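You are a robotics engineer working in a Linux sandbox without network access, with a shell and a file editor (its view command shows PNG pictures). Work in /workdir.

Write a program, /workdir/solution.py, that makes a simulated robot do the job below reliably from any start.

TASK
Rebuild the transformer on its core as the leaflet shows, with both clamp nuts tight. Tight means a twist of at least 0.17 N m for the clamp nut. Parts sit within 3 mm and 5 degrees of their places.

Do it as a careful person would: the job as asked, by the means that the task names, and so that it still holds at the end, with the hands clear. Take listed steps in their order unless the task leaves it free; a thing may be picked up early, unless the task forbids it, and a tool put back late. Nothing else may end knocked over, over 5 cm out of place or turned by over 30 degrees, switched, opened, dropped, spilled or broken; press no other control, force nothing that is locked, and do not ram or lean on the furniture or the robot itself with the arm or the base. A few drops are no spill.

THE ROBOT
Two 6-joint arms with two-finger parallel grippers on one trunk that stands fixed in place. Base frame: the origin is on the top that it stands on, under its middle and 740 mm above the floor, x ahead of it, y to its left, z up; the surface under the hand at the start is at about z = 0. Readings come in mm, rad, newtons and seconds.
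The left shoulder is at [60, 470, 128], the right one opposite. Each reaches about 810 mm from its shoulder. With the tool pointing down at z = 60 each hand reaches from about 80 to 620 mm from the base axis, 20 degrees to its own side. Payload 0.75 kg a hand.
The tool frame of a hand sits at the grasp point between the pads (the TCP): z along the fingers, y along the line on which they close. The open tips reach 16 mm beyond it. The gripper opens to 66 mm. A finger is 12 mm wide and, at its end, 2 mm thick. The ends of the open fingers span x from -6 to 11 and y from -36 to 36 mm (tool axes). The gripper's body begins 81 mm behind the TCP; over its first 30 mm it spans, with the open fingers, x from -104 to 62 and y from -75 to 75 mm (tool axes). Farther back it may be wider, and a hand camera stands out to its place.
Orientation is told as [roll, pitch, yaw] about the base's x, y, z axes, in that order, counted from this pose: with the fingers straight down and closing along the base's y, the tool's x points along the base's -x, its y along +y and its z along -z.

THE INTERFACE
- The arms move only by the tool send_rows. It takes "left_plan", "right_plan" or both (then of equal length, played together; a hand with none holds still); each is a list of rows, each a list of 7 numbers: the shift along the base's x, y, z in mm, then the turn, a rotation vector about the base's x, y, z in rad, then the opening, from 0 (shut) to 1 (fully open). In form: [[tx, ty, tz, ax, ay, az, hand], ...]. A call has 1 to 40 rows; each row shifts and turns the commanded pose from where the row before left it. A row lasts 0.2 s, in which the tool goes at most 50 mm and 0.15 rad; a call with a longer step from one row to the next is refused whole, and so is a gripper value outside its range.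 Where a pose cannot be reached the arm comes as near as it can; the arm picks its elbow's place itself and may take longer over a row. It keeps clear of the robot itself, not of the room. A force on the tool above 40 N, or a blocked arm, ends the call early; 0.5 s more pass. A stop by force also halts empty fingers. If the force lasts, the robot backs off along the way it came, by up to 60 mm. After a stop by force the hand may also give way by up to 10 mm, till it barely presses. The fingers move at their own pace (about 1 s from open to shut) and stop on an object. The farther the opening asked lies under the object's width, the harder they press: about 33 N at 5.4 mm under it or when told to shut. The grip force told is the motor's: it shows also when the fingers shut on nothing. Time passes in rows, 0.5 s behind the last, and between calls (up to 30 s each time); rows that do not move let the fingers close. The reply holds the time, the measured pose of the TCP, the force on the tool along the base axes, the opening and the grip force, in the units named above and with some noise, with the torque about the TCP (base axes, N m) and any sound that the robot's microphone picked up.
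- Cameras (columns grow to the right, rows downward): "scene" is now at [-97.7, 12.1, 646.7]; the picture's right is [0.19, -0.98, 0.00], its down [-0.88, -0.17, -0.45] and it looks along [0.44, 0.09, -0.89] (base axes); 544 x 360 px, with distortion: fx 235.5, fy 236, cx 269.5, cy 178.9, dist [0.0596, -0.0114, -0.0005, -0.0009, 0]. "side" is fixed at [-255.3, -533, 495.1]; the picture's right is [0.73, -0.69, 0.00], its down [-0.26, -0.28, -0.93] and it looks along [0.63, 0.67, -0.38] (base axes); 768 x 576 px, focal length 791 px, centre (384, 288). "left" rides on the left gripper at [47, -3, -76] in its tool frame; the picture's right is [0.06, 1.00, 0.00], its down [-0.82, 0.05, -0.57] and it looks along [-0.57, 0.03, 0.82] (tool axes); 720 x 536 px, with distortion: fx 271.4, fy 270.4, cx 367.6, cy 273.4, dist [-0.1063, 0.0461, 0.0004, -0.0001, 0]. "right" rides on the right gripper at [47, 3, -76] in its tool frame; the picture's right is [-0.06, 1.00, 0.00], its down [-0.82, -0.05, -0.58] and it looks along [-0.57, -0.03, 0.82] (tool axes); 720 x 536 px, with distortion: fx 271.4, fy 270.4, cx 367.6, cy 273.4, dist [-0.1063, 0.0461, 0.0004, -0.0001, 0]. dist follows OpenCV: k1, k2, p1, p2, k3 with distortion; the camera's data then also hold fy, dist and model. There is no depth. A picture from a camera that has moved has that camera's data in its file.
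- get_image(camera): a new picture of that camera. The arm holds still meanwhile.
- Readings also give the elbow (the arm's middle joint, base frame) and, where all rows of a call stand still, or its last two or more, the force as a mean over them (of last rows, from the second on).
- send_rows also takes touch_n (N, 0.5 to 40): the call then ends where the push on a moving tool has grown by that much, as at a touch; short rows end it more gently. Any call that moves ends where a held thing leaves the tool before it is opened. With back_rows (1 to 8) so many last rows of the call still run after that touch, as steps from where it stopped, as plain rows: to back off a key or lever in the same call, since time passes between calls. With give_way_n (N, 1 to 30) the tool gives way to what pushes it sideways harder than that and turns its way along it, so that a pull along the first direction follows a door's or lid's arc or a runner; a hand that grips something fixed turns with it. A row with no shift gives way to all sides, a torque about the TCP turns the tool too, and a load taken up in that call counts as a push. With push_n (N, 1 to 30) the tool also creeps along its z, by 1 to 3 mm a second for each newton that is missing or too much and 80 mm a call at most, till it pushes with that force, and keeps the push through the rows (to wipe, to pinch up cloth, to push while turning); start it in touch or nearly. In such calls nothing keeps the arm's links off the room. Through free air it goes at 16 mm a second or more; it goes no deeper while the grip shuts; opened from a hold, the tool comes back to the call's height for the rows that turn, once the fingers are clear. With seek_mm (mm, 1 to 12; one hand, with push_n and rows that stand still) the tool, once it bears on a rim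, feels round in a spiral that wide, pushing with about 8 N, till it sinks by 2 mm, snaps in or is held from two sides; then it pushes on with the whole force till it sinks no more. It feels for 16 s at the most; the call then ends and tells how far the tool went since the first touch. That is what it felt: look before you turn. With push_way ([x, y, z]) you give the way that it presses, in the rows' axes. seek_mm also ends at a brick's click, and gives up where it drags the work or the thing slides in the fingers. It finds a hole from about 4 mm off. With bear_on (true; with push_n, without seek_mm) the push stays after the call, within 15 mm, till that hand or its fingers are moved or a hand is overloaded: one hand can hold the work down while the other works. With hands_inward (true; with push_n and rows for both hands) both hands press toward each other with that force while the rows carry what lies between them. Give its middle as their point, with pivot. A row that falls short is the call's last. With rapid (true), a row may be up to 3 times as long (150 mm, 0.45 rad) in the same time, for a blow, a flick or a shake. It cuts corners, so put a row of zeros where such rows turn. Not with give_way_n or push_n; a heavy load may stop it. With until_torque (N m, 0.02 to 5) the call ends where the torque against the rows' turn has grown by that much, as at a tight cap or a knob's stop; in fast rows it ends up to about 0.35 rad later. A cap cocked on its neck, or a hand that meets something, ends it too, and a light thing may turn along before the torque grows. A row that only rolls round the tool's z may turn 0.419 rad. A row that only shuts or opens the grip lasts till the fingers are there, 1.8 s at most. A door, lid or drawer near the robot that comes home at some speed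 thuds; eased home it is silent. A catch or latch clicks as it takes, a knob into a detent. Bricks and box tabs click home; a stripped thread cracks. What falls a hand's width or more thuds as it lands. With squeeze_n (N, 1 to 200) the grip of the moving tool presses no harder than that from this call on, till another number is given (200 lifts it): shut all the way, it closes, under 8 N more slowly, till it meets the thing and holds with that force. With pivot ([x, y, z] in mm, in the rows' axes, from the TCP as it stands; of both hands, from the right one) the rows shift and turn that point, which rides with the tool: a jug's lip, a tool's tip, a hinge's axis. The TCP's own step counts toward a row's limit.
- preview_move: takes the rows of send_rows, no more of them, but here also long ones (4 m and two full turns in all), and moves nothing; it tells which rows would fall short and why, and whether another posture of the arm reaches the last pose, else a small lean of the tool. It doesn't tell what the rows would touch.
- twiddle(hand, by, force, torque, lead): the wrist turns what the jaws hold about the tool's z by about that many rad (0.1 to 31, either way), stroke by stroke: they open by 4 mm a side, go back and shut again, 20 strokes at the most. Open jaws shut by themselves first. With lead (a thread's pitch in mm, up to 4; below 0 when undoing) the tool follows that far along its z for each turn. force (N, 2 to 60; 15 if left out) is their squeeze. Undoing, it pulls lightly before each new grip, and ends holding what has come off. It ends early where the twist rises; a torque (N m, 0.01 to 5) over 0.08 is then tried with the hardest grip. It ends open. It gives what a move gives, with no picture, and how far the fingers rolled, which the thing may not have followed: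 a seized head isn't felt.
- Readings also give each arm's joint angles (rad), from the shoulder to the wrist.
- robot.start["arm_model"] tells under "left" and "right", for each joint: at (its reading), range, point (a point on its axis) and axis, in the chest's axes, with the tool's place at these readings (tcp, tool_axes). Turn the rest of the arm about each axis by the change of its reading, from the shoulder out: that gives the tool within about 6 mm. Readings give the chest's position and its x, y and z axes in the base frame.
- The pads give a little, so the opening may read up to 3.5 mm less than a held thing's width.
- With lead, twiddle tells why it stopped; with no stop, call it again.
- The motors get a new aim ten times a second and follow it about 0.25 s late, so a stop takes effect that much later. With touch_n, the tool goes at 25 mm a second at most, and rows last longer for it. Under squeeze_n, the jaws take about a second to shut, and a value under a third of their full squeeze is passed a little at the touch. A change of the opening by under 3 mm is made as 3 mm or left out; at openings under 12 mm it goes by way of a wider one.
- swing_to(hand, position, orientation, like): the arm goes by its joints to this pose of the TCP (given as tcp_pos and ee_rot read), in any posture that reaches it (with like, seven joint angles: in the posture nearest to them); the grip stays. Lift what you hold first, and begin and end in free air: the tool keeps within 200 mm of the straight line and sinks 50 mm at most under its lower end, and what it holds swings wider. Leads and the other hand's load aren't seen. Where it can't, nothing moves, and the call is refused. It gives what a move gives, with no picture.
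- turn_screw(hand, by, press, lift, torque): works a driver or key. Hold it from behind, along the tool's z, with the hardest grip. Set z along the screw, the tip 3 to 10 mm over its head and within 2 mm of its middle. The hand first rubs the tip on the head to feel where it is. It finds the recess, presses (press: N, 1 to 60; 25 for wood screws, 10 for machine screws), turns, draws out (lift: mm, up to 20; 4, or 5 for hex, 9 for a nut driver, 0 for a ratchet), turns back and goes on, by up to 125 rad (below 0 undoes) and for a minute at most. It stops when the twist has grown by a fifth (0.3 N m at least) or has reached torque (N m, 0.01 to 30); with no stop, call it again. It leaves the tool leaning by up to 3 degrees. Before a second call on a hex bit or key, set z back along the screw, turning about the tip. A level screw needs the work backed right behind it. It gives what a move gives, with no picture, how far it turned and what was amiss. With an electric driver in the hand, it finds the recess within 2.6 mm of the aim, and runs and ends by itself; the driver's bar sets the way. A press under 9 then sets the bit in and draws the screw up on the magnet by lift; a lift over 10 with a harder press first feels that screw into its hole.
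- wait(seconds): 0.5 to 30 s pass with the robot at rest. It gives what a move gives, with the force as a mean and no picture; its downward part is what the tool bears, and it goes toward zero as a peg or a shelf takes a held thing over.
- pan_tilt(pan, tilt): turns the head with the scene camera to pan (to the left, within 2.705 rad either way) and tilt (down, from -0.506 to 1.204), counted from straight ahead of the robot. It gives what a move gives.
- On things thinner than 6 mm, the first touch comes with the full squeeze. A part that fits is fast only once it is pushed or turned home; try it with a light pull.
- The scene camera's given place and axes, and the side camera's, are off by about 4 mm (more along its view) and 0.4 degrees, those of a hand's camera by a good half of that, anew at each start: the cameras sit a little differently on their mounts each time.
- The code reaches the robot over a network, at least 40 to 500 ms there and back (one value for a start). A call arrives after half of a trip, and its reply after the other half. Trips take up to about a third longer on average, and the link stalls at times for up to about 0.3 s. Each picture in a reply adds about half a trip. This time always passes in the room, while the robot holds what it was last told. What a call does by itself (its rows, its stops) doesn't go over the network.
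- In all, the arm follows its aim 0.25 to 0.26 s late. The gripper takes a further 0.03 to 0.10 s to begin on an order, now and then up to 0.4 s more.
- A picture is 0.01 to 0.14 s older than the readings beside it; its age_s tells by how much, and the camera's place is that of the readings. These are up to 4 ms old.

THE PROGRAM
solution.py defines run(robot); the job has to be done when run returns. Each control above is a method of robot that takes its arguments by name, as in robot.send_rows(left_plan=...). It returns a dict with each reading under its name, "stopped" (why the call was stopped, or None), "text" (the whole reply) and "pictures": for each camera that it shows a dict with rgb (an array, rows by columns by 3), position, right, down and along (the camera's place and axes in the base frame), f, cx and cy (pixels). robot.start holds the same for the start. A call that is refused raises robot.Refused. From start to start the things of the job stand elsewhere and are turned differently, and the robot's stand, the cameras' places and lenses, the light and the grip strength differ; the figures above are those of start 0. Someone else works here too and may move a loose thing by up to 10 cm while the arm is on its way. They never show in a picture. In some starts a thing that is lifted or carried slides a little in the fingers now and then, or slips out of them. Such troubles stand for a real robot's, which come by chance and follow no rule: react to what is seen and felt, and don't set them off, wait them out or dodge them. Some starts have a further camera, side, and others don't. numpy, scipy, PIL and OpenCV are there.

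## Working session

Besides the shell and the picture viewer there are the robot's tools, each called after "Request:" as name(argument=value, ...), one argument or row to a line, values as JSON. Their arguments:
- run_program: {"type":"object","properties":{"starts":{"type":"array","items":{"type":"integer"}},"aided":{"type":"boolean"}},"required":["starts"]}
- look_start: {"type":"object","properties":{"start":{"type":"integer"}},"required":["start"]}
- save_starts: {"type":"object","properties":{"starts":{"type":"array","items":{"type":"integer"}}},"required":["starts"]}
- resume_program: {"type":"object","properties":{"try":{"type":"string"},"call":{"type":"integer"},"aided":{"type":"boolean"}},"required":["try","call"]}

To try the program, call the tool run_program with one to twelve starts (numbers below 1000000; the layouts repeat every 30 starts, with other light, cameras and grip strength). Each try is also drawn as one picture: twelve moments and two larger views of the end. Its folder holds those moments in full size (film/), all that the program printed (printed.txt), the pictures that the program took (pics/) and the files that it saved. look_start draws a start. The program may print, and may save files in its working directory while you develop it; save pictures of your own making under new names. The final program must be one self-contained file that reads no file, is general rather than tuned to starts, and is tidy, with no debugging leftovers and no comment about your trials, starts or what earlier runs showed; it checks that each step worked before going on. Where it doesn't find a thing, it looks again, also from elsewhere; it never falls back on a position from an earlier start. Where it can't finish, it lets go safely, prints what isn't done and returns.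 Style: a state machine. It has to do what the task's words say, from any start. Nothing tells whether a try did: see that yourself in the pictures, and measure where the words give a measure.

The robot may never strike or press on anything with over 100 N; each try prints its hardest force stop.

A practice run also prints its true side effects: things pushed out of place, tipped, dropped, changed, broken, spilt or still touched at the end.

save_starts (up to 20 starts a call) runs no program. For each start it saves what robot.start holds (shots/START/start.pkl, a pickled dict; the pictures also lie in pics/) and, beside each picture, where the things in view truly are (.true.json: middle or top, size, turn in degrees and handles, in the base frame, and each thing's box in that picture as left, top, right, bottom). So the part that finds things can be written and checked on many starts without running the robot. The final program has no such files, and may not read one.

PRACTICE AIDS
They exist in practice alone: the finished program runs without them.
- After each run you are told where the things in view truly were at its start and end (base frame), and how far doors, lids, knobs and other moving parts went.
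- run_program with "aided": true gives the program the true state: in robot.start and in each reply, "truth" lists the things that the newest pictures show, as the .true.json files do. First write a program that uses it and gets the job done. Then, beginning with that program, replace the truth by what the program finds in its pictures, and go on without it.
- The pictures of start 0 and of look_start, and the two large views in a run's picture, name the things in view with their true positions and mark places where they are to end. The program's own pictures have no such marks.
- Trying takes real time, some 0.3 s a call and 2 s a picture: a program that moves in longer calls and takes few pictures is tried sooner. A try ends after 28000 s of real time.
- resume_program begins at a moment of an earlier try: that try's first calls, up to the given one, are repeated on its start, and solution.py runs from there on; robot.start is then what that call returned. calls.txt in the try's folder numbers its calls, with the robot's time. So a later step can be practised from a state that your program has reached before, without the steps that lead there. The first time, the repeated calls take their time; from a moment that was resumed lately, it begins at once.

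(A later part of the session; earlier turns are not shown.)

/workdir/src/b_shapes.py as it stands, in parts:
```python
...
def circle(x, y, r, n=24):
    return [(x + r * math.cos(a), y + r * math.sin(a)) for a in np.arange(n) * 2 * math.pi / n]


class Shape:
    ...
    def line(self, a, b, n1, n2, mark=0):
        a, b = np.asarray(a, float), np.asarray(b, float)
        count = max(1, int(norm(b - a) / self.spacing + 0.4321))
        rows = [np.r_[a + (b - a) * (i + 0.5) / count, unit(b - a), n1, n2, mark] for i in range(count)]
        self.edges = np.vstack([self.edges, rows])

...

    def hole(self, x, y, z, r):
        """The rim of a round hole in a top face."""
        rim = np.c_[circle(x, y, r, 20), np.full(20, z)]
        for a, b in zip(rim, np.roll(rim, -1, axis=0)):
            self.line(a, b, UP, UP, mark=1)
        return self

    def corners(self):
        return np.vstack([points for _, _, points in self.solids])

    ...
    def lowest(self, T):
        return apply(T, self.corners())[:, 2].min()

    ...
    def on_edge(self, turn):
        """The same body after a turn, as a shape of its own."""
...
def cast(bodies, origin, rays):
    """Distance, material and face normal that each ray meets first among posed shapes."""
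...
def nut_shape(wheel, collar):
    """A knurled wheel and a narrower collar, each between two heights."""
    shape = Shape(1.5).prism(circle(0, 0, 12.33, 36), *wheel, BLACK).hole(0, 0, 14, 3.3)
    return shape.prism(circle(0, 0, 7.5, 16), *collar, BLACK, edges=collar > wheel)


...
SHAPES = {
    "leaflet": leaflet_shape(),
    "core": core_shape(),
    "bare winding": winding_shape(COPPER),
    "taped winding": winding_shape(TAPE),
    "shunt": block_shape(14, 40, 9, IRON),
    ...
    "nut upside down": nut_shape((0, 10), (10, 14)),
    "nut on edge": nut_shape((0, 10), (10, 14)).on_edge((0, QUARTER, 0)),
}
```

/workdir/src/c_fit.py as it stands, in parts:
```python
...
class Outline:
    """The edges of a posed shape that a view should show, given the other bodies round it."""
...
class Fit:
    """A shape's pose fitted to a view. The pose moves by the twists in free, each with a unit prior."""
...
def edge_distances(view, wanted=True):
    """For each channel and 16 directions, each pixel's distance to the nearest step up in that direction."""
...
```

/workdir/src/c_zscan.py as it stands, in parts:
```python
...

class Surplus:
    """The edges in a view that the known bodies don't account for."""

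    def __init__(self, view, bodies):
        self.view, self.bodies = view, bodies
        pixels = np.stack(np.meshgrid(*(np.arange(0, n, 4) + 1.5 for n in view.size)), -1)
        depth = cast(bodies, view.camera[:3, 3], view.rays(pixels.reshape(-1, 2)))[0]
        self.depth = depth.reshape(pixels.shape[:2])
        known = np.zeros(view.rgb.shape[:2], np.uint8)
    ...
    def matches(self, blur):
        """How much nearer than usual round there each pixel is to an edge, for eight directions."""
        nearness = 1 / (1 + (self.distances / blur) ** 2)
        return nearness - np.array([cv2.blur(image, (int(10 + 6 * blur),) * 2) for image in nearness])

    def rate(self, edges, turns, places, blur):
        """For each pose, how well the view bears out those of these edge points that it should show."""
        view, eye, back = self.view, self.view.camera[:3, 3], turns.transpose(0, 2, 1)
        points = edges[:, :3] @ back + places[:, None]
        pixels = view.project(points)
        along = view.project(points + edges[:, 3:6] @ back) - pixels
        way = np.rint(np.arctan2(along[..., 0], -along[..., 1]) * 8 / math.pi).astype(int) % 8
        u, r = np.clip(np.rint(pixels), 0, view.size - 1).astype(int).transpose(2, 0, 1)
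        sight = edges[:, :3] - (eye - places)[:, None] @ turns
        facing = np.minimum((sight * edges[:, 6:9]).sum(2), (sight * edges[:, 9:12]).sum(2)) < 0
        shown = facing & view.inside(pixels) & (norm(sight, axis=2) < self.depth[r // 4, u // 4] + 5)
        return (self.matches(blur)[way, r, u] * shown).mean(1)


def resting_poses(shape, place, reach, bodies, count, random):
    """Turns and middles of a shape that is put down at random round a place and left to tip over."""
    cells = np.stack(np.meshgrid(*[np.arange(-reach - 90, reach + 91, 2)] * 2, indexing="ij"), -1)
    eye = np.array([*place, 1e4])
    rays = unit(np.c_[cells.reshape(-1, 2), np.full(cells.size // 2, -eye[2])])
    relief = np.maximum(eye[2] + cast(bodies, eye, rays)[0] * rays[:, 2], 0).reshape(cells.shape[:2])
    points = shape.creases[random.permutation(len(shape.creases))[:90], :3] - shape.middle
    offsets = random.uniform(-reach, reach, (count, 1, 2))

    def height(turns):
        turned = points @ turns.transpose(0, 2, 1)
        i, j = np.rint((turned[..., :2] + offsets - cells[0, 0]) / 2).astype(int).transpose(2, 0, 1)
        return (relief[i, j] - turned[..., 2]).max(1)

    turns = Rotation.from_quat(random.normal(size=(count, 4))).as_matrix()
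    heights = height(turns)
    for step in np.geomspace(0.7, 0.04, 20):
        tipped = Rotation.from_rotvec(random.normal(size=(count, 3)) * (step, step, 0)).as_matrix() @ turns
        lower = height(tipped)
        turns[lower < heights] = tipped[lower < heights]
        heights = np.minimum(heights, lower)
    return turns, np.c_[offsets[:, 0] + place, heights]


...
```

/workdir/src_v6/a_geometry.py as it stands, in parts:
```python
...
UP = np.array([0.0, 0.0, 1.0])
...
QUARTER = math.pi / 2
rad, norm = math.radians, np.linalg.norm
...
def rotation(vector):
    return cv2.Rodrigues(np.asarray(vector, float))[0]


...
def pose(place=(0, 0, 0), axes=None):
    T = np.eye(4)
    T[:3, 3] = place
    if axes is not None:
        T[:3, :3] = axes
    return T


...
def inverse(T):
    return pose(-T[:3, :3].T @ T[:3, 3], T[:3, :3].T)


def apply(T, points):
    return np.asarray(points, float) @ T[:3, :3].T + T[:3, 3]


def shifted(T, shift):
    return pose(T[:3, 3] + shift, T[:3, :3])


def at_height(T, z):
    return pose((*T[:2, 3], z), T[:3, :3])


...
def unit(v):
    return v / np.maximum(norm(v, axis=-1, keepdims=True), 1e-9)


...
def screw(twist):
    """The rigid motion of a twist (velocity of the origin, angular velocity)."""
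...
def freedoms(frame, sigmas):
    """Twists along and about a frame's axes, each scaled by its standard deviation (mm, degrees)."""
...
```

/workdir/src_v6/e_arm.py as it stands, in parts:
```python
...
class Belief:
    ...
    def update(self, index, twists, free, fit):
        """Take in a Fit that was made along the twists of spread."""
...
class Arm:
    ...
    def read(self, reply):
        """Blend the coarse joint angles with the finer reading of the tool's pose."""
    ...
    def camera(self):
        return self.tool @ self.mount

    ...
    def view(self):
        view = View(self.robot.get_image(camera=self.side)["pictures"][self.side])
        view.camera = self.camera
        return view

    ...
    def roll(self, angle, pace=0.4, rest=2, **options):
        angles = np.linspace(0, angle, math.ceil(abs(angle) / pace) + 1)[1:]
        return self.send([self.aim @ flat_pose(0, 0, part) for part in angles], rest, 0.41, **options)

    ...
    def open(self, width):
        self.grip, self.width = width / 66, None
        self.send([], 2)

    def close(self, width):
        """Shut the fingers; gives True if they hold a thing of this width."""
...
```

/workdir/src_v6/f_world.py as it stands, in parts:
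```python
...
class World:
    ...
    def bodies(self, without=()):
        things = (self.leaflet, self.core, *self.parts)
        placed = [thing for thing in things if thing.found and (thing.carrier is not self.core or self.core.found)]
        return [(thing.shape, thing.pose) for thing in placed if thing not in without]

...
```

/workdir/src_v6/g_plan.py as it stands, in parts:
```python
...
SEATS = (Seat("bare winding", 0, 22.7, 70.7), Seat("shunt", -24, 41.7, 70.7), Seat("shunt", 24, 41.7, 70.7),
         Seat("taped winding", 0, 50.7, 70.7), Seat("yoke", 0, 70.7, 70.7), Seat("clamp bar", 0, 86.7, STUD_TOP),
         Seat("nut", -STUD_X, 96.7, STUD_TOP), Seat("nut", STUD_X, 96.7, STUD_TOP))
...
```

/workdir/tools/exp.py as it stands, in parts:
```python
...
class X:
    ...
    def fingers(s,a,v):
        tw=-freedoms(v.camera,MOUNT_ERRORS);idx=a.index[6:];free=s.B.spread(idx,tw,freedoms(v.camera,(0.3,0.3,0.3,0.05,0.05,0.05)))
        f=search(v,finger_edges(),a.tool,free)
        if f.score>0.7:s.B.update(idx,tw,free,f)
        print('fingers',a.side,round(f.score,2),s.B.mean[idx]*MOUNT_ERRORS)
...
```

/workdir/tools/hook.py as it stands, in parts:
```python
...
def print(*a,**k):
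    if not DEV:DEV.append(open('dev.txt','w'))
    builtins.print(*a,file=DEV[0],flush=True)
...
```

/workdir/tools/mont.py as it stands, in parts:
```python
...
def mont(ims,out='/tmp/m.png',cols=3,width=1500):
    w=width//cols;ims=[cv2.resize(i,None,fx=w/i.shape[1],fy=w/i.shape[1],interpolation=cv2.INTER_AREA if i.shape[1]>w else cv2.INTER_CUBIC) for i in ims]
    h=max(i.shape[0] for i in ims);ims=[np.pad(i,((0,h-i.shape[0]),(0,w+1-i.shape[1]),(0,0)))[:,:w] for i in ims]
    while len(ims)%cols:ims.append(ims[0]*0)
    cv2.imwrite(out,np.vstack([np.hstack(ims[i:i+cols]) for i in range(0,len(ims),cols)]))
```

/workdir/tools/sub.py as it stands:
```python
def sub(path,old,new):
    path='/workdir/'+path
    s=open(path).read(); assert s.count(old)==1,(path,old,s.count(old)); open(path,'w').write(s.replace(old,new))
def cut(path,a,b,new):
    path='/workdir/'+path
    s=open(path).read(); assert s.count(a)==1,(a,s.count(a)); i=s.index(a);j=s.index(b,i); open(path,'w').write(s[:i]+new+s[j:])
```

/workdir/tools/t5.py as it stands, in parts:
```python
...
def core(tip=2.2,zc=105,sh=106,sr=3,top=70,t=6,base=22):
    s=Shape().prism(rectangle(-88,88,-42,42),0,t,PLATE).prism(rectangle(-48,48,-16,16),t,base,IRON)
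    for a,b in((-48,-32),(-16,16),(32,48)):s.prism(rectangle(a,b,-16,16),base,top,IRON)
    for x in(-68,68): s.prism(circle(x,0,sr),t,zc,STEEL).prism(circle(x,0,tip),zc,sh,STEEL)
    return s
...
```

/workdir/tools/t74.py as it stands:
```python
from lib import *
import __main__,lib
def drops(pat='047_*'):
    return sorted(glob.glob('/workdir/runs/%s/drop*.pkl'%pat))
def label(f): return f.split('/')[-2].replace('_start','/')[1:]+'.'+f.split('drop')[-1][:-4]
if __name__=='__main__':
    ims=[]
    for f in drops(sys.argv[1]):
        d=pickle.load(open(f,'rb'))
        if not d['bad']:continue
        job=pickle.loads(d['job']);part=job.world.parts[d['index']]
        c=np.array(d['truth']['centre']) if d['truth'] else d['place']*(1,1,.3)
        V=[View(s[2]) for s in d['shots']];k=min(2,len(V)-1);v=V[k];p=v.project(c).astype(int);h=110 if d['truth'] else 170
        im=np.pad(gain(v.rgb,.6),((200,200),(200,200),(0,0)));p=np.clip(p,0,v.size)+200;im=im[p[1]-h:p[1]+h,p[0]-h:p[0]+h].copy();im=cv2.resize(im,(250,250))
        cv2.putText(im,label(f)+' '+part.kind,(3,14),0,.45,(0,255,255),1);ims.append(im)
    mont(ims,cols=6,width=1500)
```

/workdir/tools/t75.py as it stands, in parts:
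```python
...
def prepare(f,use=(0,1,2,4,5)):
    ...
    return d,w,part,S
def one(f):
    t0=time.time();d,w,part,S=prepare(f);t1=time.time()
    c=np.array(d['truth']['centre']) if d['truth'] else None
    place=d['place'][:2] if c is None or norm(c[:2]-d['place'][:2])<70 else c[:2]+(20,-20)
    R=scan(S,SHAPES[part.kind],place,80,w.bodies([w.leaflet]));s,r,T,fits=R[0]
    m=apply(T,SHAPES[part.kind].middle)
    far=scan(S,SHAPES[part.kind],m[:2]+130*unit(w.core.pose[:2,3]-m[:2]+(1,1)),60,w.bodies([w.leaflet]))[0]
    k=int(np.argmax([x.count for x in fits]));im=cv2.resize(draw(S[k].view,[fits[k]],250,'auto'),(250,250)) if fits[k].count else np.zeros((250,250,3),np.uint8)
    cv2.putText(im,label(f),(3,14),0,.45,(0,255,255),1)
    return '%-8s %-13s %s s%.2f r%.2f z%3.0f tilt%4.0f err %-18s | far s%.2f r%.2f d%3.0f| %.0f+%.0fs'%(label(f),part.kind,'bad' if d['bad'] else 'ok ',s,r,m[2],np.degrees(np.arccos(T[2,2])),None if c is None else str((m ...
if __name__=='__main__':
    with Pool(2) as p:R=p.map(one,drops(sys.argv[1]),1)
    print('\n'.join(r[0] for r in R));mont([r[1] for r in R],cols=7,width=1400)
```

```bash
cd /workdir/tools && cat > /tmp/e1.py <<'E'
from sub import *
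# ---- shapes
sub('src/b_shapes.py','''    def hole(self, x, y, z, r):
        """The rim of a round hole in a top face."""
        rim = np.c_[circle(x, y, r, 20), np.full(20, z)]
        for a, b in zip(rim, np.roll(rim, -1, axis=0)):
            self.line(a, b, UP, UP, mark=1)''','''    def hole(self, x, y, z, r, facing=UP):
        """The rim of a round hole in a level face."""
        rim = np.c_[circle(x, y, r, 20), np.full(20, z)]
        for a, b in zip(rim, np.roll(rim, -1, axis=0)):
            self.line(a, b, facing, facing, mark=1)''')
sub('src/b_shapes.py','''.hole(0, 0, 14, 3.3)
''','''.hole(0, 0, 14, 3.3).hole(0, 0, 0, 3.3, -UP)
''')
sub('src/b_shapes.py','''    "nut on edge": nut_shape((0, 10), (10, 14)).on_edge((0, QUARTER, 0)),
}
''','''}
# The ways in which each kind can lie, with the turns that lead to them from the first.
LEVEL, ROLLED, PITCHED = (0, 0, 0), (QUARTER, 0, 0), (0, QUARTER, 0)
LIES = {
    "bare winding": {"bare winding": LEVEL, "bare winding on edge": ROLLED, "bare winding on end": PITCHED},
    "taped winding": {"taped winding": LEVEL, "taped winding on edge": ROLLED, "taped winding on end": PITCHED},
    "shunt": {"shunt": LEVEL, "shunt on edge": PITCHED},
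    "yoke": {"yoke": LEVEL, "yoke on edge": ROLLED},
    "clamp bar": {"clamp bar": LEVEL, "clamp bar on edge": ROLLED},
    "nut": {"nut upside down": LEVEL, "nut": (math.pi, 0, 0), "nut on edge": PITCHED},
}
SHAPES.update({lie: SHAPES[next(iter(lies))].on_edge(turn)
               for lies in LIES.values() for lie, turn in lies.items() if lie not in SHAPES})
''')
sub('src/a_geometry.py','''def at_height(T, z):''','''def backed(T, distance):
    """A tool pose drawn back as nearly upward as can be without moving along the line on which the fingers close."""
    return shifted(T, distance * unit(UP - T[2, 1] * T[:3, 1]))


def at_height(T, z):''')
# ---- scan
cut('src/c_zscan.py','class Surplus:','    def rate(self','''SCAN_REACH, SCAN_BLURS = 120, (5, 3, 1.5)


class Surplus:
    """The edges in a view that the known bodies don't account for; the first body is the fingers."""

    def __init__(self, view, bodies):
        self.view, self.bodies = view, bodies
        pixels = np.stack(np.meshgrid(*(np.arange(0, n, 4) + 1.5 for n in view.size)), -1)
        depth = cast(bodies, view.camera[:3, 3], view.rays(pixels.reshape(-1, 2)))[0]
        self.depth = depth.reshape(pixels.shape[:2])
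        known = np.zeros(view.rgb.shape[:2], np.uint8)
        for body in bodies[1:]:
            outline = Outline(view, *body, [other for other in bodies if other is not body])
            strokes = outline.pixels[:, None] + outline.along[:, None] * [[-3], [3]]
            cv2.polylines(known, np.int32(np.rint(strokes)), False, 1, 3)
        distances = edge_distances(view, known == 0).reshape(4, 8, *known.shape).min(0)
        self.matches = {}                   # by blur and direction: how much nearer to an edge than is usual there
        for blur in SCAN_BLURS:
            nearness = 1 / (1 + (distances / blur) ** 2)
            self.matches[blur] = nearness - [cv2.blur(image, (int(10 + 6 * blur),) * 2) for image in nearness]

''')
sub('src/c_zscan.py','self.matches(blur)[','self.matches[blur][')
s=open('/workdir/src/c_zscan.py').read();s=s[:s.index('def resting_poses')]+'''def resting_poses(shape, place, bodies, random, count=45000):
    """Turns and middles of a shape that is put down at random round a place and left to tip over."""
    cells = np.stack(np.meshgrid(*[np.arange(-SCAN_REACH - 90, SCAN_REACH + 91, 2)] * 2, indexing="ij"), -1)
    eye = np.array([*place, 1e4])
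    rays = unit(np.c_[cells.reshape(-1, 2), np.full(cells.size // 2, -eye[2])])
    relief = np.maximum(eye[2] + cast(bodies, eye, rays)[0] * rays[:, 2], 0).reshape(cells.shape[:2])
    points = random.permutation(shape.creases)[:90, :3] - shape.middle
    offsets = random.uniform(-SCAN_REACH, SCAN_REACH, (count, 1, 2))

    def height(turns):
        turned = points @ turns.transpose(0, 2, 1)
        i, j = np.rint((turned[..., :2] + offsets - cells[0, 0]) / 2).astype(int).transpose(2, 0, 1)
        return (relief[i, j] - turned[..., 2]).max(1)

    turns = Rotation.from_quat(random.normal(size=(count, 4))).as_matrix()
    heights = height(turns)
    for step in np.geomspace(0.7, 0.04, 20):
        tipped = Rotation.from_rotvec(random.normal(size=(count, 3)) * (step, step, 0)).as_matrix() @ turns
        lower = height(tipped)
        turns[lower < heights] = tipped[lower < heights]
        heights = np.minimum(heights, lower)
    return turns, np.c_[offsets[:, 0] + place, heights]


def nearest_lie(kind, T):
    """For a pose of a kind's first lie, the lie and pose that tell of the same body with the least tilt."""
    shape = SHAPES[next(iter(LIES[kind]))]
    alike = np.outer(np.arange(72), UP * math.pi / 36) if kind == "nut" else [LEVEL, *np.eye(3) * math.pi]
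    poses = [T @ pose(shape.middle, rotation(turn)) @ pose(-shape.middle) for turn in alike]
    return max(((lie, P @ inverse(shape.tipped(turn))) for lie, turn in LIES[kind].items() for P in poses),
               key=lambda option: option[1][2, 2])


def scan(surpluses, kind, place, bodies):
    """(merit, lie, pose) for the way of resting round a place that the views bear out best."""
    shape, random = SHAPES[next(iter(LIES[kind]))], np.random.default_rng(len(bodies))
    creases = random.permutation(shape.creases) - np.r_[shape.middle, np.zeros(10)]
    levers = norm(np.cross(np.eye(3)[:, None], creases[:, :3]), axis=2).max(1)

    def rate(turns, places, blur, count=90):
        return np.mean([surplus.rate(creases[:count], turns, places, blur) for surplus in surpluses], 0)

    turns, places = resting_poses(shape, place, bodies, random)
    ratings = rate(turns, places, SCAN_BLURS[0], 40)
    for blur, count in zip(SCAN_BLURS, (600, 100, 24)):
        best = np.argsort(-ratings)[:count]
        turns, places = turns[best], places[best]
        ratings = rate(turns, places, blur)
        for step in blur * np.geomspace(0.6, 0.15, 3000 // count + 10):
            moves = step * random.normal(size=(count, 6))
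            tried = turns @ Rotation.from_rotvec(moves[:, 3:] / levers).as_matrix(), places + moves[:, :3]
            better = rate(*tried, blur) > ratings
            turns[better], places[better] = tried[0][better], tried[1][better]
            ratings = rate(turns, places, blur)
    found = []
    for k in np.argsort(-ratings)[:6]:
        lie, T = nearest_lie(kind, pose(places[k], turns[k]) @ pose(-shape.middle))
        found.append((ratings[k] * agreement(surpluses, SHAPES[lie], T)[0], lie, T))
    return max(found, key=lambda option: option[0])


def agreement(surpluses, shape, T, errors=(0.6, 0.6, 0.6, 1, 1, 1)):
    """The mean score and the mean pose of a shape's fits, near this pose, to all views."""
    free = freedoms(T, errors)
    fits = [Fit(surplus.view, shape, T, free, surplus.bodies, spans=(4, 2.5)) for surplus in surpluses]
    weights = np.array([fit.score * fit.count for fit in fits])
    amounts = np.average([fit.amounts for fit in fits], 0, weights + 1e-6)
    return weights.sum() / (sum(fit.count for fit in fits) + 20), screw(amounts @ free) @ T


'''
s=s.replace('''            better = rate(*tried, blur) > ratings
            turns[better], places[better] = tried[0][better], tried[1][better]
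            ratings = rate(turns, places, blur)
''','''            rated = rate(*tried, blur)
            better = rated > ratings
            turns[better], places[better], ratings[better] = tried[0][better], tried[1][better], rated[better]
''')
open('/workdir/src/c_zscan.py','w').write(s)
cut('tools/t75.py','def one(f):',"if __name__",'''def one(f):
    t0=time.time();d,w,part,S=prepare(f);t1=time.time();B=w.bodies([w.leaflet])
    c=np.array(d['truth']['centre']) if d['truth'] else None
    place=d['place'][:2] if c is None or norm(c[:2]-d['place'][:2])<110 else c[:2]+(20,-20)
    r,lie,T=scan(S,part.kind,place,B);m=apply(T,SHAPES[lie].middle);t2=time.time()
    far=scan(S,part.kind,m[:2]+(150+SHAPES[part.kind].corners()[:,0].max())*unit(w.core.pose[:2,3]-m[:2]+(1,1)),B)
    seats=[(s.kind[:2],agreement(S,SHAPES[s.kind],w.core.pose@pose((s.x,0,s.z)))[0]) for s in [s for s in SEATS if all(p.seat!=s for p in w.parts)][:1]]
    on=[(p.kind[:2],agreement([Surplus.__new__(Surplus) and type('S',(),dict(view=s.view,bodies=[b for b in s.bodies if norm(b[1]-p.pose)>5 or len(b[0].edges)!=len(p.shape.edges)])) for s in S],p.shape,p.pose)[0]) for p in sorted([p for p in w.parts if p.seat],key=lambda p:p.seat.z)[-1:]]
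    return '%-8s %-17s %s m%.3f z%3.0f low%3.0f tilt%3.0f err %-19s | far %.3f d%3.0f| empty %s seated %s %.0fs'%(label(f),lie,'bad' if d['bad'] else 'ok ',r,m[2],SHAPES[lie].lowest(T),np.degrees(np.arccos(T[2,2])),None if c is None else str((m-c).round().astype(int))+str(d['truth']['tilt']),far[0],norm(apply(far[2],SHAPES[far[1]].middle)-m),' '.join('%s %.2f'%x for x in seats),' '.join('%s %.2f'%x for x in on),t2-t1),None
''')
sub('tools/t75.py',";mont([r[1] for r in R],cols=7,width=1400)","")
E
PYTHONPATH=. python /tmp/e1.py && OMP_NUM_THREADS=1 OPENBLAS_NUM_THREADS=1 timeout 570 python t75.py '047_*' 2>&1 | tail -30
```

```text
multiprocessing/resource_tracker.py:479: UserWarning: resource_tracker: There appear to be 6 leaked semaphore objects to clean up at shutdown: {'/mp-h97agina', '/mp-zf8id7qw', '/mp-46lgwog8', '/mp-kt93qvty', '/mp-ywt36fh5', '/mp-0wlmelx2'}
  warnings.warn(
```

```bash
cd /workdir/tools && pkill -f t75.py; pkill -f multiprocessing; free -m | head -2; cat /sys/fs/cgroup/memory.max /sys/fs/cgroup/memory.events 2>/dev/null | tr '\n' ' '; echo; grep -c nearest_lie ../src/c_zscan.py; OMP_NUM_THREADS=1 OPENBLAS_NUM_THREADS=1 timeout 300 python - <<'E' 2>&1 | cut -c1-200 | tail
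from t75 import *
import resource
for n in ('47/14.1','47/22.4'):
    t=time.time();print(one([f for f in drops() if label(f)==n][0])[0]);print(time.time()-t,resource.getrusage(0).ru_maxrss/1e3,'MB')
E
```

```text
               total        used        free      shared  buff/cache   available
Mem:            3984         324        3710          13         148        3660

2
47/14.1  nut upside down   bad m0.103 z 10 low -1 tilt 20 err [ 4 -2  0]163       | far 0.021 d218| empty nu 0.10 seated cl 0.68 8s
20.585506916046143 861.692 MB
47/22.4  nut upside down   ok  m0.241 z  6 low -1 tilt  4 err [11  0 -1]180       | far 0.019 d 19| empty ta 0.11 seated sh 0.44 8s
20.021934509277344 1129.364 MB
```

```bash
cd /workdir && ls -la src src_v6 tools | head -130 && wc -l src/*.py
```

```text
src:
total 128
drwxr-xr-x  2 agent agent  4096 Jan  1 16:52 .
drwxr-xr-x 16 agent agent  4096 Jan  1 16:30 ..
-rw-r--r--  1 agent agent  3346 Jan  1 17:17 a_geometry.py
-rw-r--r--  1 agent agent 11517 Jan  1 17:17 b_shapes.py
-rw-r--r--  1 agent agent 12137 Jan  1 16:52 c_fit.py
-rw-r--r--  1 agent agent  6586 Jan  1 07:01 c_zfind.py
-rw-r--r--  1 agent agent  6167 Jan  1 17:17 c_zscan.py
-rw-r--r--  1 agent agent  3007 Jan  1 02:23 d_chain.py
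-rw-r--r--  1 agent agent 13867 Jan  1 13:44 e_arm.py
-rw-r--r--  1 agent agent  9499 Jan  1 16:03 f_world.py
-rw-r--r--  1 agent agent 12660 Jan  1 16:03 g_plan.py
-rw-r--r--  1 agent agent 25821 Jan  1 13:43 h_job.py

src_v6:
total 120
drwxr-xr-x  2 agent agent  4096 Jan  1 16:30 .
drwxr-xr-x 16 agent agent  4096 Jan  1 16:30 ..
-rw-r--r--  1 agent agent  3137 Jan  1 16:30 a_geometry.py
-rw-r--r--  1 agent agent 10140 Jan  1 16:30 b_shapes.py
-rw-r--r--  1 agent agent 12113 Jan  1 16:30 c_fit.py
-rw-r--r--  1 agent agent  6586 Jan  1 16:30 c_zfind.py
-rw-r--r--  1 agent agent  3007 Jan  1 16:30 d_chain.py
-rw-r--r--  1 agent agent 13867 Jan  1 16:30 e_arm.py
-rw-r--r--  1 agent agent  9499 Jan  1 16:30 f_world.py
-rw-r--r--  1 agent agent 12660 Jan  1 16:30 g_plan.py
-rw-r--r--  1 agent agent 25821 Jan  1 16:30 h_job.py

tools:
total 300
drwxr-xr-x  3 agent agent 4096 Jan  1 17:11 .
drwxr-xr-x 16 agent agent 4096 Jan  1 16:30 ..
drwxr-xr-x  2 agent agent 4096 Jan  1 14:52 __pycache__
-rw-r--r--  1 agent agent 2229 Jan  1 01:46 ba.py
-rwxr-xr-x  1 agent agent  186 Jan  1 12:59 build.sh
-rw-r--r--  1 agent agent  581 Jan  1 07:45 calls.py
-rw-r--r--  1 agent agent 1247 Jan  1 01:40 common.py
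-rw-r--r--  1 agent agent 2698 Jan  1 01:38 dev.py
-rw-r--r--  1 agent agent 7074 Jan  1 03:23 exp.py
-rw-r--r--  1 agent agent 2669 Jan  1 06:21 gripexp.py
-rw-r--r--  1 agent agent 6281 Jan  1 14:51 hook.py
-rw-r--r--  1 agent agent 2221 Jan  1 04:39 lib.py
-rw-r--r--  1 agent agent  477 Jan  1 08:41 mont.py
-rw-r--r--  1 agent agent 3786 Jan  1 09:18 nutexp.py
-rw-r--r--  1 agent agent  813 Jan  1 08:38 ov.py
-rw-r--r--  1 agent agent 1239 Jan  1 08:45 plot.py
-rw-r--r--  1 agent agent  341 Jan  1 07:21 sub.py
-rw-r--r--  1 agent agent  618 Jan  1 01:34 summ.py
-rw-r--r--  1 agent agent  650 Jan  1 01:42 t1.py
-rw-r--r--  1 agent agent 1521 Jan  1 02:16 t10.py
-rw-r--r--  1 agent agent 1627 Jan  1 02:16 t11.py
-rw-r--r--  1 agent agent 1280 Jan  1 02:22 t12.py
-rw-r--r--  1 agent agent  715 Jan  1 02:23 t13.py
-rw-r--r--  1 agent agent  472 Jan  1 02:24 t14.py
-rw-r--r--  1 agent agent  944 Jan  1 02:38 t15.py
-rw-r--r--  1 agent agent  723 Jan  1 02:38 t16.py
-rw-r--r--  1 agent agent  773 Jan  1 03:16 t17.py
-rw-r--r--  1 agent agent  385 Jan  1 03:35 t18.py
-rw-r--r--  1 agent agent  932 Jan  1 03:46 t19.py
-rw-r--r--  1 agent agent 1223 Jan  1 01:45 t2.py
-rw-r--r--  1 agent agent  634 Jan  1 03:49 t20.py
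-rw-r--r--  1 agent agent 1121 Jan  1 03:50 t21.py
-rw-r--r--  1 agent agent 1109 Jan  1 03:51 t22.py
-rw-r--r--  1 agent agent  541 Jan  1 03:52 t23.py
-rw-r--r--  1 agent agent  422 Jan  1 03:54 t24.py
-rw-r--r--  1 agent agent 1647 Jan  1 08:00 t25.py
-rw-r--r--  1 agent agent  273 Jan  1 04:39 t26.py
-rw-r--r--  1 agent agent  787 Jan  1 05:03 t27.py
-rw-r--r--  1 agent agent 1192 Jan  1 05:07 t28.py
-rw-r--r--  1 agent agent 2172 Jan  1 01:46 t3.py
-rw-r--r--  1 agent agent  714 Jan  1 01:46 t4.py
-rw-r--r--  1 agent agent  505 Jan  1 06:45 t40.py
-rw-r--r--  1 agent agent  795 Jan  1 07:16 t41.py
-rw-r--r--  1 agent agent  823 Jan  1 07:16 t42.py
-rw-r--r--  1 agent agent 1160 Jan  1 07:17 t43.py
-rw-r--r--  1 agent agent 1892 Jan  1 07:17 t44.py
-rw-r--r--  1 agent agent  421 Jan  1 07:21 t45.py
-rw-r--r--  1 agent agent 2599 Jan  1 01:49 t5.py
-rw-r--r--  1 agent agent  585 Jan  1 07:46 t50.py
-rw-r--r--  1 agent agent  513 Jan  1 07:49 t51.py
-rw-r--r--  1 agent agent  678 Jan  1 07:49 t52.py
-rw-r--r--  1 agent agent  702 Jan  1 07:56 t53.py
-rw-r--r--  1 agent agent  502 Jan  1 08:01 t54.py
-rw-r--r--  1 agent agent  487 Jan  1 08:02 t55.py
-rw-r--r--  1 agent agent  852 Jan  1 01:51 t6.py
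-rw-r--r--  1 agent agent  725 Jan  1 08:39 t60.py
-rw-r--r--  1 agent agent  991 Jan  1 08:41 t61.py
-rw-r--r--  1 agent agent  651 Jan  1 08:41 t62.py
-rw-r--r--  1 agent agent  576 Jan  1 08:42 t63.py
-rw-r--r--  1 agent agent 1327 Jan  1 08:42 t64.py
-rw-r--r--  1 agent agent 1940 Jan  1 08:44 t65.py
-rw-r--r--  1 agent agent  580 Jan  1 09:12 t66.py
-rw-r--r--  1 agent agent 1736 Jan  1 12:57 t67.py
-rw-r--r--  1 agent agent 1738 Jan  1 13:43 t68.py
-rw-r--r--  1 agent agent 1238 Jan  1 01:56 t7.py
-rw-r--r--  1 agent agent  903 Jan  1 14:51 t70.py
-rw-r--r--  1 agent agent  669 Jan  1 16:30 t71.py
-rw-r--r--  1 agent agent  690 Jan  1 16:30 t72.py
-rw-r--r--  1 agent agent 3433 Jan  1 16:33 t73.py
-rw-r--r--  1 agent agent  907 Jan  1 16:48 t74.py
-rw-r--r--  1 agent agent 2213 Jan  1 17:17 t75.py
-rw-r--r--  1 agent agent 2084 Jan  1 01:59 t8.py
-rw-r--r--  1 agent agent 1891 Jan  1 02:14 t9.py
   114 src/a_geometry.py
   249 src/b_shapes.py
   213 src/c_fit.py
   120 src/c_zfind.py
   108 src/c_zscan.py
    63 src/d_chain.py
   287 src/e_arm.py
   191 src/f_world.py
   208 src/g_plan.py
   557 src/h_job.py
  2110 total
```

```bash
cd /workdir && cat src/a_*.py src/b_*.py
```

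```text
"""Rebuilds the transformer on its core: bare winding, shunts, taped winding, yoke, clamp bar and both nuts.

The things are found by fitting edge models to the pictures, which also calibrates the arms. A planner picks arm and
grasp for each part, and the state machine in Job takes, aligns, seats and checks one part after the other.
"""

import math
from collections import namedtuple
from contextlib import suppress
from enum import Enum, auto
from functools import cached_property, lru_cache, reduce

import cv2
import numpy as np
from scipy.spatial import ConvexHull, cKDTree
from scipy.spatial.transform import Rotation

UP = np.array([0.0, 0.0, 1.0])
DOWN = np.diag([-1.0, 1.0, -1.0])          # tool axes with the fingers straight down
QUARTER = math.pi / 2
rad, norm = math.radians, np.linalg.norm


# ---------------------------------------------------------------- geometry

def rotation(vector):
    return cv2.Rodrigues(np.asarray(vector, float))[0]


def rotvec(matrix):
    return Rotation.from_matrix(matrix[:3, :3]).as_rotvec()


def pose(place=(0, 0, 0), axes=None):
    T = np.eye(4)
    T[:3, 3] = place
    if axes is not None:
        T[:3, :3] = axes
    return T


def flat_pose(x, y, yaw, z=0.0):
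    return pose((x, y, z), rotation((0, 0, yaw)))


def tool_pose(place, yaw, lean=(0, 0)):
    """A pose with the fingers down, turned by yaw and then leaned by a level rotation vector."""
    return pose(place, rotation((*lean, 0)) @ rotation((0, 0, yaw)) @ DOWN)


def inverse(T):
    return pose(-T[:3, :3].T @ T[:3, 3], T[:3, :3].T)


def apply(T, points):
    return np.asarray(points, float) @ T[:3, :3].T + T[:3, 3]


def shifted(T, shift):
    return pose(T[:3, 3] + shift, T[:3, :3])


def backed(T, distance):
    """A tool pose drawn back as nearly upward as can be without moving along the line on which the fingers close."""
    return shifted(T, distance * unit(UP - T[2, 1] * T[:3, 1]))


def at_height(T, z):
    return pose((*T[:2, 3], z), T[:3, :3])


def yaw_of(T):
    return math.atan2(T[1, 0], T[0, 0])


def lean_of(T):
    """Angle between a frame's z axis and the vertical line."""
    return math.acos(min(1.0, abs(T[2, 2])))


def wrap(angle, period=2 * math.pi):
    return (angle + period / 2) % period - period / 2


def unit(v):
    return v / np.maximum(norm(v, axis=-1, keepdims=True), 1e-9)


def difference(goal, now):
    """Shift and rotation vector that take one pose to the other."""
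    return np.r_[goal[:3, 3] - now[:3, 3], rotvec(goal[:3, :3] @ now[:3, :3].T)]


def stepped(T, step):
    return pose(T[:3, 3] + step[:3], rotation(step[3:]) @ T[:3, :3])


def screw(twist):
    """The rigid motion of a twist (velocity of the origin, angular velocity)."""
    v, w = twist[:3], twist[3:]
    angle = max(norm(w), 1e-6)
    wv = np.cross(w, v)
    return pose(v + wv * (1 - math.cos(angle)) / angle ** 2
                + np.cross(w, wv) * (angle - math.sin(angle)) / angle ** 3, rotation(w))


def freedoms(frame, sigmas):
    """Twists along and about a frame's axes, each scaled by its standard deviation (mm, degrees)."""
    axes, origin = frame[:3, :3].T, frame[:3, 3]
    shifts = [np.r_[a, 0, 0, 0] * s for a, s in zip(axes, sigmas[:3]) if s]
    turns = [np.r_[np.cross(origin, a), a] * rad(s) for a, s in zip(axes, sigmas[3:]) if s]
    return np.array(shifts + turns)


# ---------------------------------------------------------------- models of the parts

TABLE, FINGER, PLATE, IRON, STEEL, COPPER, TAPE, BLACK = range(8)
DARK = np.array([0, 1, 1, 1, 0, 0, 0, 1])            # materials that are always darker than the table
REDNESS = np.array([0, 0, 0, 0, 0, 1, -1, 0])        # materials that stand out by being red or blue


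def rectangle(x0, x1, y0, y1):
    return [(x0, y0), (x1, y0), (x1, y1), (x0, y1)]


def circle(x, y, r, n=24):
    return [(x + r * math.cos(a), y + r * math.sin(a)) for a in np.arange(n) * 2 * math.pi / n]


class Shape:
    """A rigid body made of convex solids, with sample points along its edges."""

    def __init__(self, spacing=2.0):
        self.spacing = spacing
        self.solids = []                    # (planes, material, corner points)
        self.edges = np.zeros((0, 13))      # point, tangent, two face normals, 1 for a mark on a face
        self.repeat = None                  # the shift by which the stripes of laminated iron repeat

    def hull(self, points, material):
        planes = np.unique(ConvexHull(points).equations.round(5), axis=0)
        self.solids.append((planes, material, np.asarray(points, float)))
        return self

    def line(self, a, b, n1, n2, mark=0):
        a, b = np.asarray(a, float), np.asarray(b, float)
        count = max(1, int(norm(b - a) / self.spacing + 0.4321))
        rows = [np.r_[a + (b - a) * (i + 0.5) / count, unit(b - a), n1, n2, mark] for i in range(count)]
        self.edges = np.vstack([self.edges, rows])

    def prism(self, outline, z0, z1, material, edges=True):
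        """An upright prism over a counter-clockwise outline."""
        corners = np.c_[outline, np.zeros(len(outline))]
        self.hull(np.vstack([corners + z0 * UP, corners + z1 * UP]), material)
        following = np.roll(corners, -1, axis=0)
        sides = unit(np.cross(following - corners, UP))
        for i in range(len(corners) if edges else 0):
            self.line(corners[i] + z1 * UP, following[i] + z1 * UP, sides[i], UP)
            self.line(corners[i] + z0 * UP, following[i] + z0 * UP, sides[i], -UP)
            self.line(corners[i] + z0 * UP, corners[i] + z1 * UP, sides[i], sides[i - 1])
        return self

    def hole(self, x, y, z, r, facing=UP):
        """The rim of a round hole in a level face."""
        rim = np.c_[circle(x, y, r, 20), np.full(20, z)]
        for a, b in zip(rim, np.roll(rim, -1, axis=0)):
            self.line(a, b, facing, facing, mark=1)
        return self

    def corners(self):
        return np.vstack([points for _, _, points in self.solids])

    @cached_property
    def middle(self):
        return (self.corners().min(0) + self.corners().max(0)) / 2

    def lowest(self, T):
        return apply(T, self.corners())[:, 2].min()

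    @cached_property
    def height(self):
        return self.corners()[:, 2].max()

    def tipped(self, turn):
        """The pose in which it stands over the origin after this turn."""
        corners = self.corners() @ rotation(turn).T
        middle = (corners.min(0) + corners.max(0)) / 2
        return pose((-middle[0], -middle[1], -corners[:, 2].min()), rotation(turn))

    def on_edge(self, turn):
        """The same body after a turn, as a shape of its own."""
        T, shape = self.tipped(turn), Shape(self.spacing)
        for _, material, points in self.solids:
            shape.hull(apply(T, points), material)
        directions = self.edges[:, 3:12].reshape(-1, 3, 3) @ T[:3, :3].T
        shape.edges = np.c_[apply(T, self.edges[:, :3]), directions.reshape(-1, 9), self.edges[:, 12]]
        return shape

    @cached_property
    def cloud(self):
        """Points all over the surface."""
        clouds = [self.corners(), self.edges[::2, :3]]
        for planes, _, corners in self.solids:
            low, high = corners.min(0), corners.max(0)
            step = 2 * self.spacing + 1
            axes = [np.linspace(a, b, int((b - a) / step) + 2) for a, b in zip(low, high)]
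            points = np.stack(np.meshgrid(*axes), -1).reshape(-1, 3)
            heights = points @ planes[:, :3].T + planes[:, 3]
            height, face = heights.max(1), planes[heights.argmax(1), :3]
            keep = (height < 0.01) & (height > -step / 1.5) & (face[:, 2] > -0.9)
            clouds.append((points - height[:, None] * face)[keep])
        return np.vstack(clouds)

    @cached_property
    def creases(self):
        """The sharp edges, without those where two of its solids meet."""
        edges = self.edges[((self.edges[:, 6:9] * self.edges[:, 9:12]).sum(1) < 0.8) | (self.edges[:, 12] > 0)]
        for a, b in ((6, 9), (9, 6)):
            probes = edges[:, :3] + 0.9 * edges[:, a:a + 3] - 0.3 * edges[:, b:b + 3]
            edges = edges[np.min([(probes @ p[:, :3].T + p[:, 3]).max(1) for p, _, _ in self.solids], 0) > 0]
        return edges

    def clearance(self, T, cloud):
        """The distance, up to 40 mm, from this shape at a pose to the nearest point of a cloud."""
        local = apply(inverse(T), cloud[abs(cloud[:, :2] - T[:2, 3]).max(1) < 220])
        gaps = [40.0]
        for planes, _, corners in self.solids:
            near = local[((local > corners.min(0) - 40) & (local < corners.max(0) + 40)).all(1)]
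            gaps.append((near @ planes[:, :3].T + planes[:, 3]).max(1).min(initial=40))
        return min(gaps)


def cast(bodies, origin, rays):
    """Distance, material and face normal that each ray meets first among posed shapes."""
    depth = np.full(len(rays), np.inf)
    material = np.full(len(rays), TABLE)
    normal = np.zeros((len(rays), 3))
    for shape, T in bodies:
        start, ways = apply(inverse(T), origin), rays @ T[:3, :3]
        for planes, kind, _ in shape.solids:
            slope = ways @ planes[:, :3].T
            reach = -(planes[:, :3] @ start + planes[:, 3]) / np.where(slope == 0, 1e-12, slope)
            entries = np.where(slope < 0, reach, -np.inf)
            entry, leave = entries.max(1), np.where(slope < 0, np.inf, reach).min(1)
            hit = np.flatnonzero((entry < leave) & (entry > 0) & (entry < depth))
            depth[hit], material[hit] = entry[hit], kind
            normal[hit] = planes[entries[hit].argmax(1), :3] @ T[:3, :3].T
    return depth, material, normal


def finger_shape(opening):
    """Both fingers in the tool frame."""
    blade = [(7, 0, 17), (-4, 0, 17), (7, 2, 17), (-4, 2, 17),
             (23, 6, -45), (-28, 7, -50), (21, 23, -43), (-26, 23, -50)]
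    root = [(x, y, z) for x, z in ((27, -46), (29, -54), (16, -64), (0, -81), (-31, -81), (-31, -52), (18, -42))
            for y in (6, 29)]
    shape = Shape()
    for side in (1, -1):
        for points in (blade, root):
            shape.hull((np.array(points, float) + (0, opening / 2, 0)) * (1, side, 1), FINGER)
    return shape


@lru_cache(maxsize=None)
def hand_shape(opening):
    """The fingers, their rail, the wrist and the brackets of the cameras."""
    shape = finger_shape(opening)
    for outline, z0, z1 in ((rectangle(-34, 34, -72, 72), -115, -75), (rectangle(-42, 36, -36, 36), -225, -110),
                            (rectangle(30, 64, -18, 18), -100, -64), (rectangle(-106, -30, -26, 26), -150, -96)):
        shape.prism(outline, z0, z1, FINGER, edges=False)
    return shape


def finger_edges():
    """Those edges of the wide open fingers that stand out in the hand's camera."""
    shape = Shape(1.5)
    for side in (1, -1):
        corners = np.array([(6.15, 33.38, 17.73), (-2.23, 33.38, 17.73), (6.15, 41.21, 17.73),
                            (-28, 40.82, -50), (20, 56, -38), (20, 40.82, -38)]) * (1, side, 1)
        near, far, outer, far_root, outer_root, _ = corners
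        shape.hull(corners, BLACK)
        facing = (0.7, 0, -0.7)
        for a, b, share in ((far, far_root, 0.7), (outer, outer_root, 0.55), (near, far, 1)):
            shape.line(a, a + share * (b - a), facing, facing, mark=1)
    return shape


def core_shape():
    shape = Shape().prism(rectangle(-88, 88, -42, 42), 0, 6, PLATE).prism(rectangle(-48, 48, -16, 16), 6, 22, IRON)
    for x0, x1 in ((-48, -32), (-16, 16), (32, 48)):
        shape.prism(rectangle(x0, x1, -16, 16), 22, LEG_TOP, IRON)
    for x in (-STUD_X, STUD_X):
        shape.prism(circle(x, 0, 2.9), 6, STUD_TOP - 1.2, STEEL)
        shape.prism(circle(x, 0, 1.9), STUD_TOP - 1.2, STUD_TOP, STEEL)
    return shape


def winding_shape(material):
    corner = [(25 + 6 * math.cos(a), 23 + 6 * math.sin(a)) for a in np.linspace(0, math.pi / 2, 5)]
    end = [(17, -29), *((x, -y) for x, y in corner[::-1]), *corner, (17, 29)]
    shape = Shape()
    for side in (1, -1):
        shape.prism(side * np.array(end), 0, 19, material)
        shape.prism(side * np.array(rectangle(-17, 17, 17, 29)), 0, 19, material)
    return shape


def block_shape(length, width, height, material):
    outline = rectangle(-length / 2, length / 2, -width / 2, width / 2)
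    shape = Shape(1.5).prism(outline, 0, height, material)
    shape.repeat = np.array([0, 4, 0]) if material == IRON else None
    return shape


def nut_shape(wheel, collar):
    """A knurled wheel and a narrower collar, each between two heights."""
    shape = Shape(1.5).prism(circle(0, 0, 12.33, 36), *wheel, BLACK).hole(0, 0, 14, 3.3).hole(0, 0, 0, 3.3, -UP)
    return shape.prism(circle(0, 0, 7.5, 16), *collar, BLACK, edges=collar > wheel)


def leaflet_shape():
    """The leaflet on its stand; the origin is in the middle of its lower edge, x points behind it."""
    return Shape(4).hull([(x, y, z) for x, z in ((0, 0), (135, 265), (192, 0)) for y in (-210, 210)], STEEL)


def stand_shape(shoulders):
    """The feet of the arms and the head's pole."""
    shape = Shape(4).prism(circle(0, 0, 52, 12), 0, 80, FINGER, edges=False)
    shape.hull([(*p, z) for x, z in ((0, 80), (-107, 420)) for p in circle(x, 0, 26, 8)], FINGER)
    for x, y, _ in shoulders:
        shape.prism(circle(x, y, 122, 12), 0, 25, FINGER, edges=False)
        shape.prism(circle(x, y, 85, 12), 25, 140, FINGER, edges=False)
    return shape


LEG_TOP, STUD_X, STUD_TOP = 70, 68, 106
SHAPES = {
    "leaflet": leaflet_shape(),
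    "core": core_shape(),
    "bare winding": winding_shape(COPPER),
    "taped winding": winding_shape(TAPE),
    "shunt": block_shape(14, 40, 9, IRON),
    "yoke": block_shape(96, 32, 16, IRON),
    "clamp bar": block_shape(160, 24, 10, STEEL).hole(-STUD_X, 0, 9.5, 4).hole(STUD_X, 0, 9.5, 4),
    "nut": nut_shape((4, 14), (0, 4)),
    "yoke on edge": block_shape(96, 16, 32, BLACK),
    "clamp bar on edge": block_shape(160, 10, 24, STEEL),
    "shunt on edge": block_shape(9, 40, 14, IRON),
    "nut upside down": nut_shape((0, 10), (10, 14)),
}
# The ways in which each kind can lie, with the turns that lead to them from the first.
LEVEL, ROLLED, PITCHED = (0, 0, 0), (QUARTER, 0, 0), (0, QUARTER, 0)
LIES = {
    "bare winding": {"bare winding": LEVEL, "bare winding on edge": ROLLED, "bare winding on end": PITCHED},
    "taped winding": {"taped winding": LEVEL, "taped winding on edge": ROLLED, "taped winding on end": PITCHED},
    "shunt": {"shunt": LEVEL, "shunt on edge": PITCHED},
    "yoke": {"yoke": LEVEL, "yoke on edge": ROLLED},
    "clamp bar": {"clamp bar": LEVEL, "clamp bar on edge": ROLLED},
    "nut": {"nut upside down": LEVEL, "nut": (math.pi, 0, 0), "nut on edge": PITCHED},
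}
SHAPES.update({lie: SHAPES[next(iter(lies))].on_edge(turn)
               for lies in LIES.values() for lie, turn in lies.items() if lie not in SHAPES})
```

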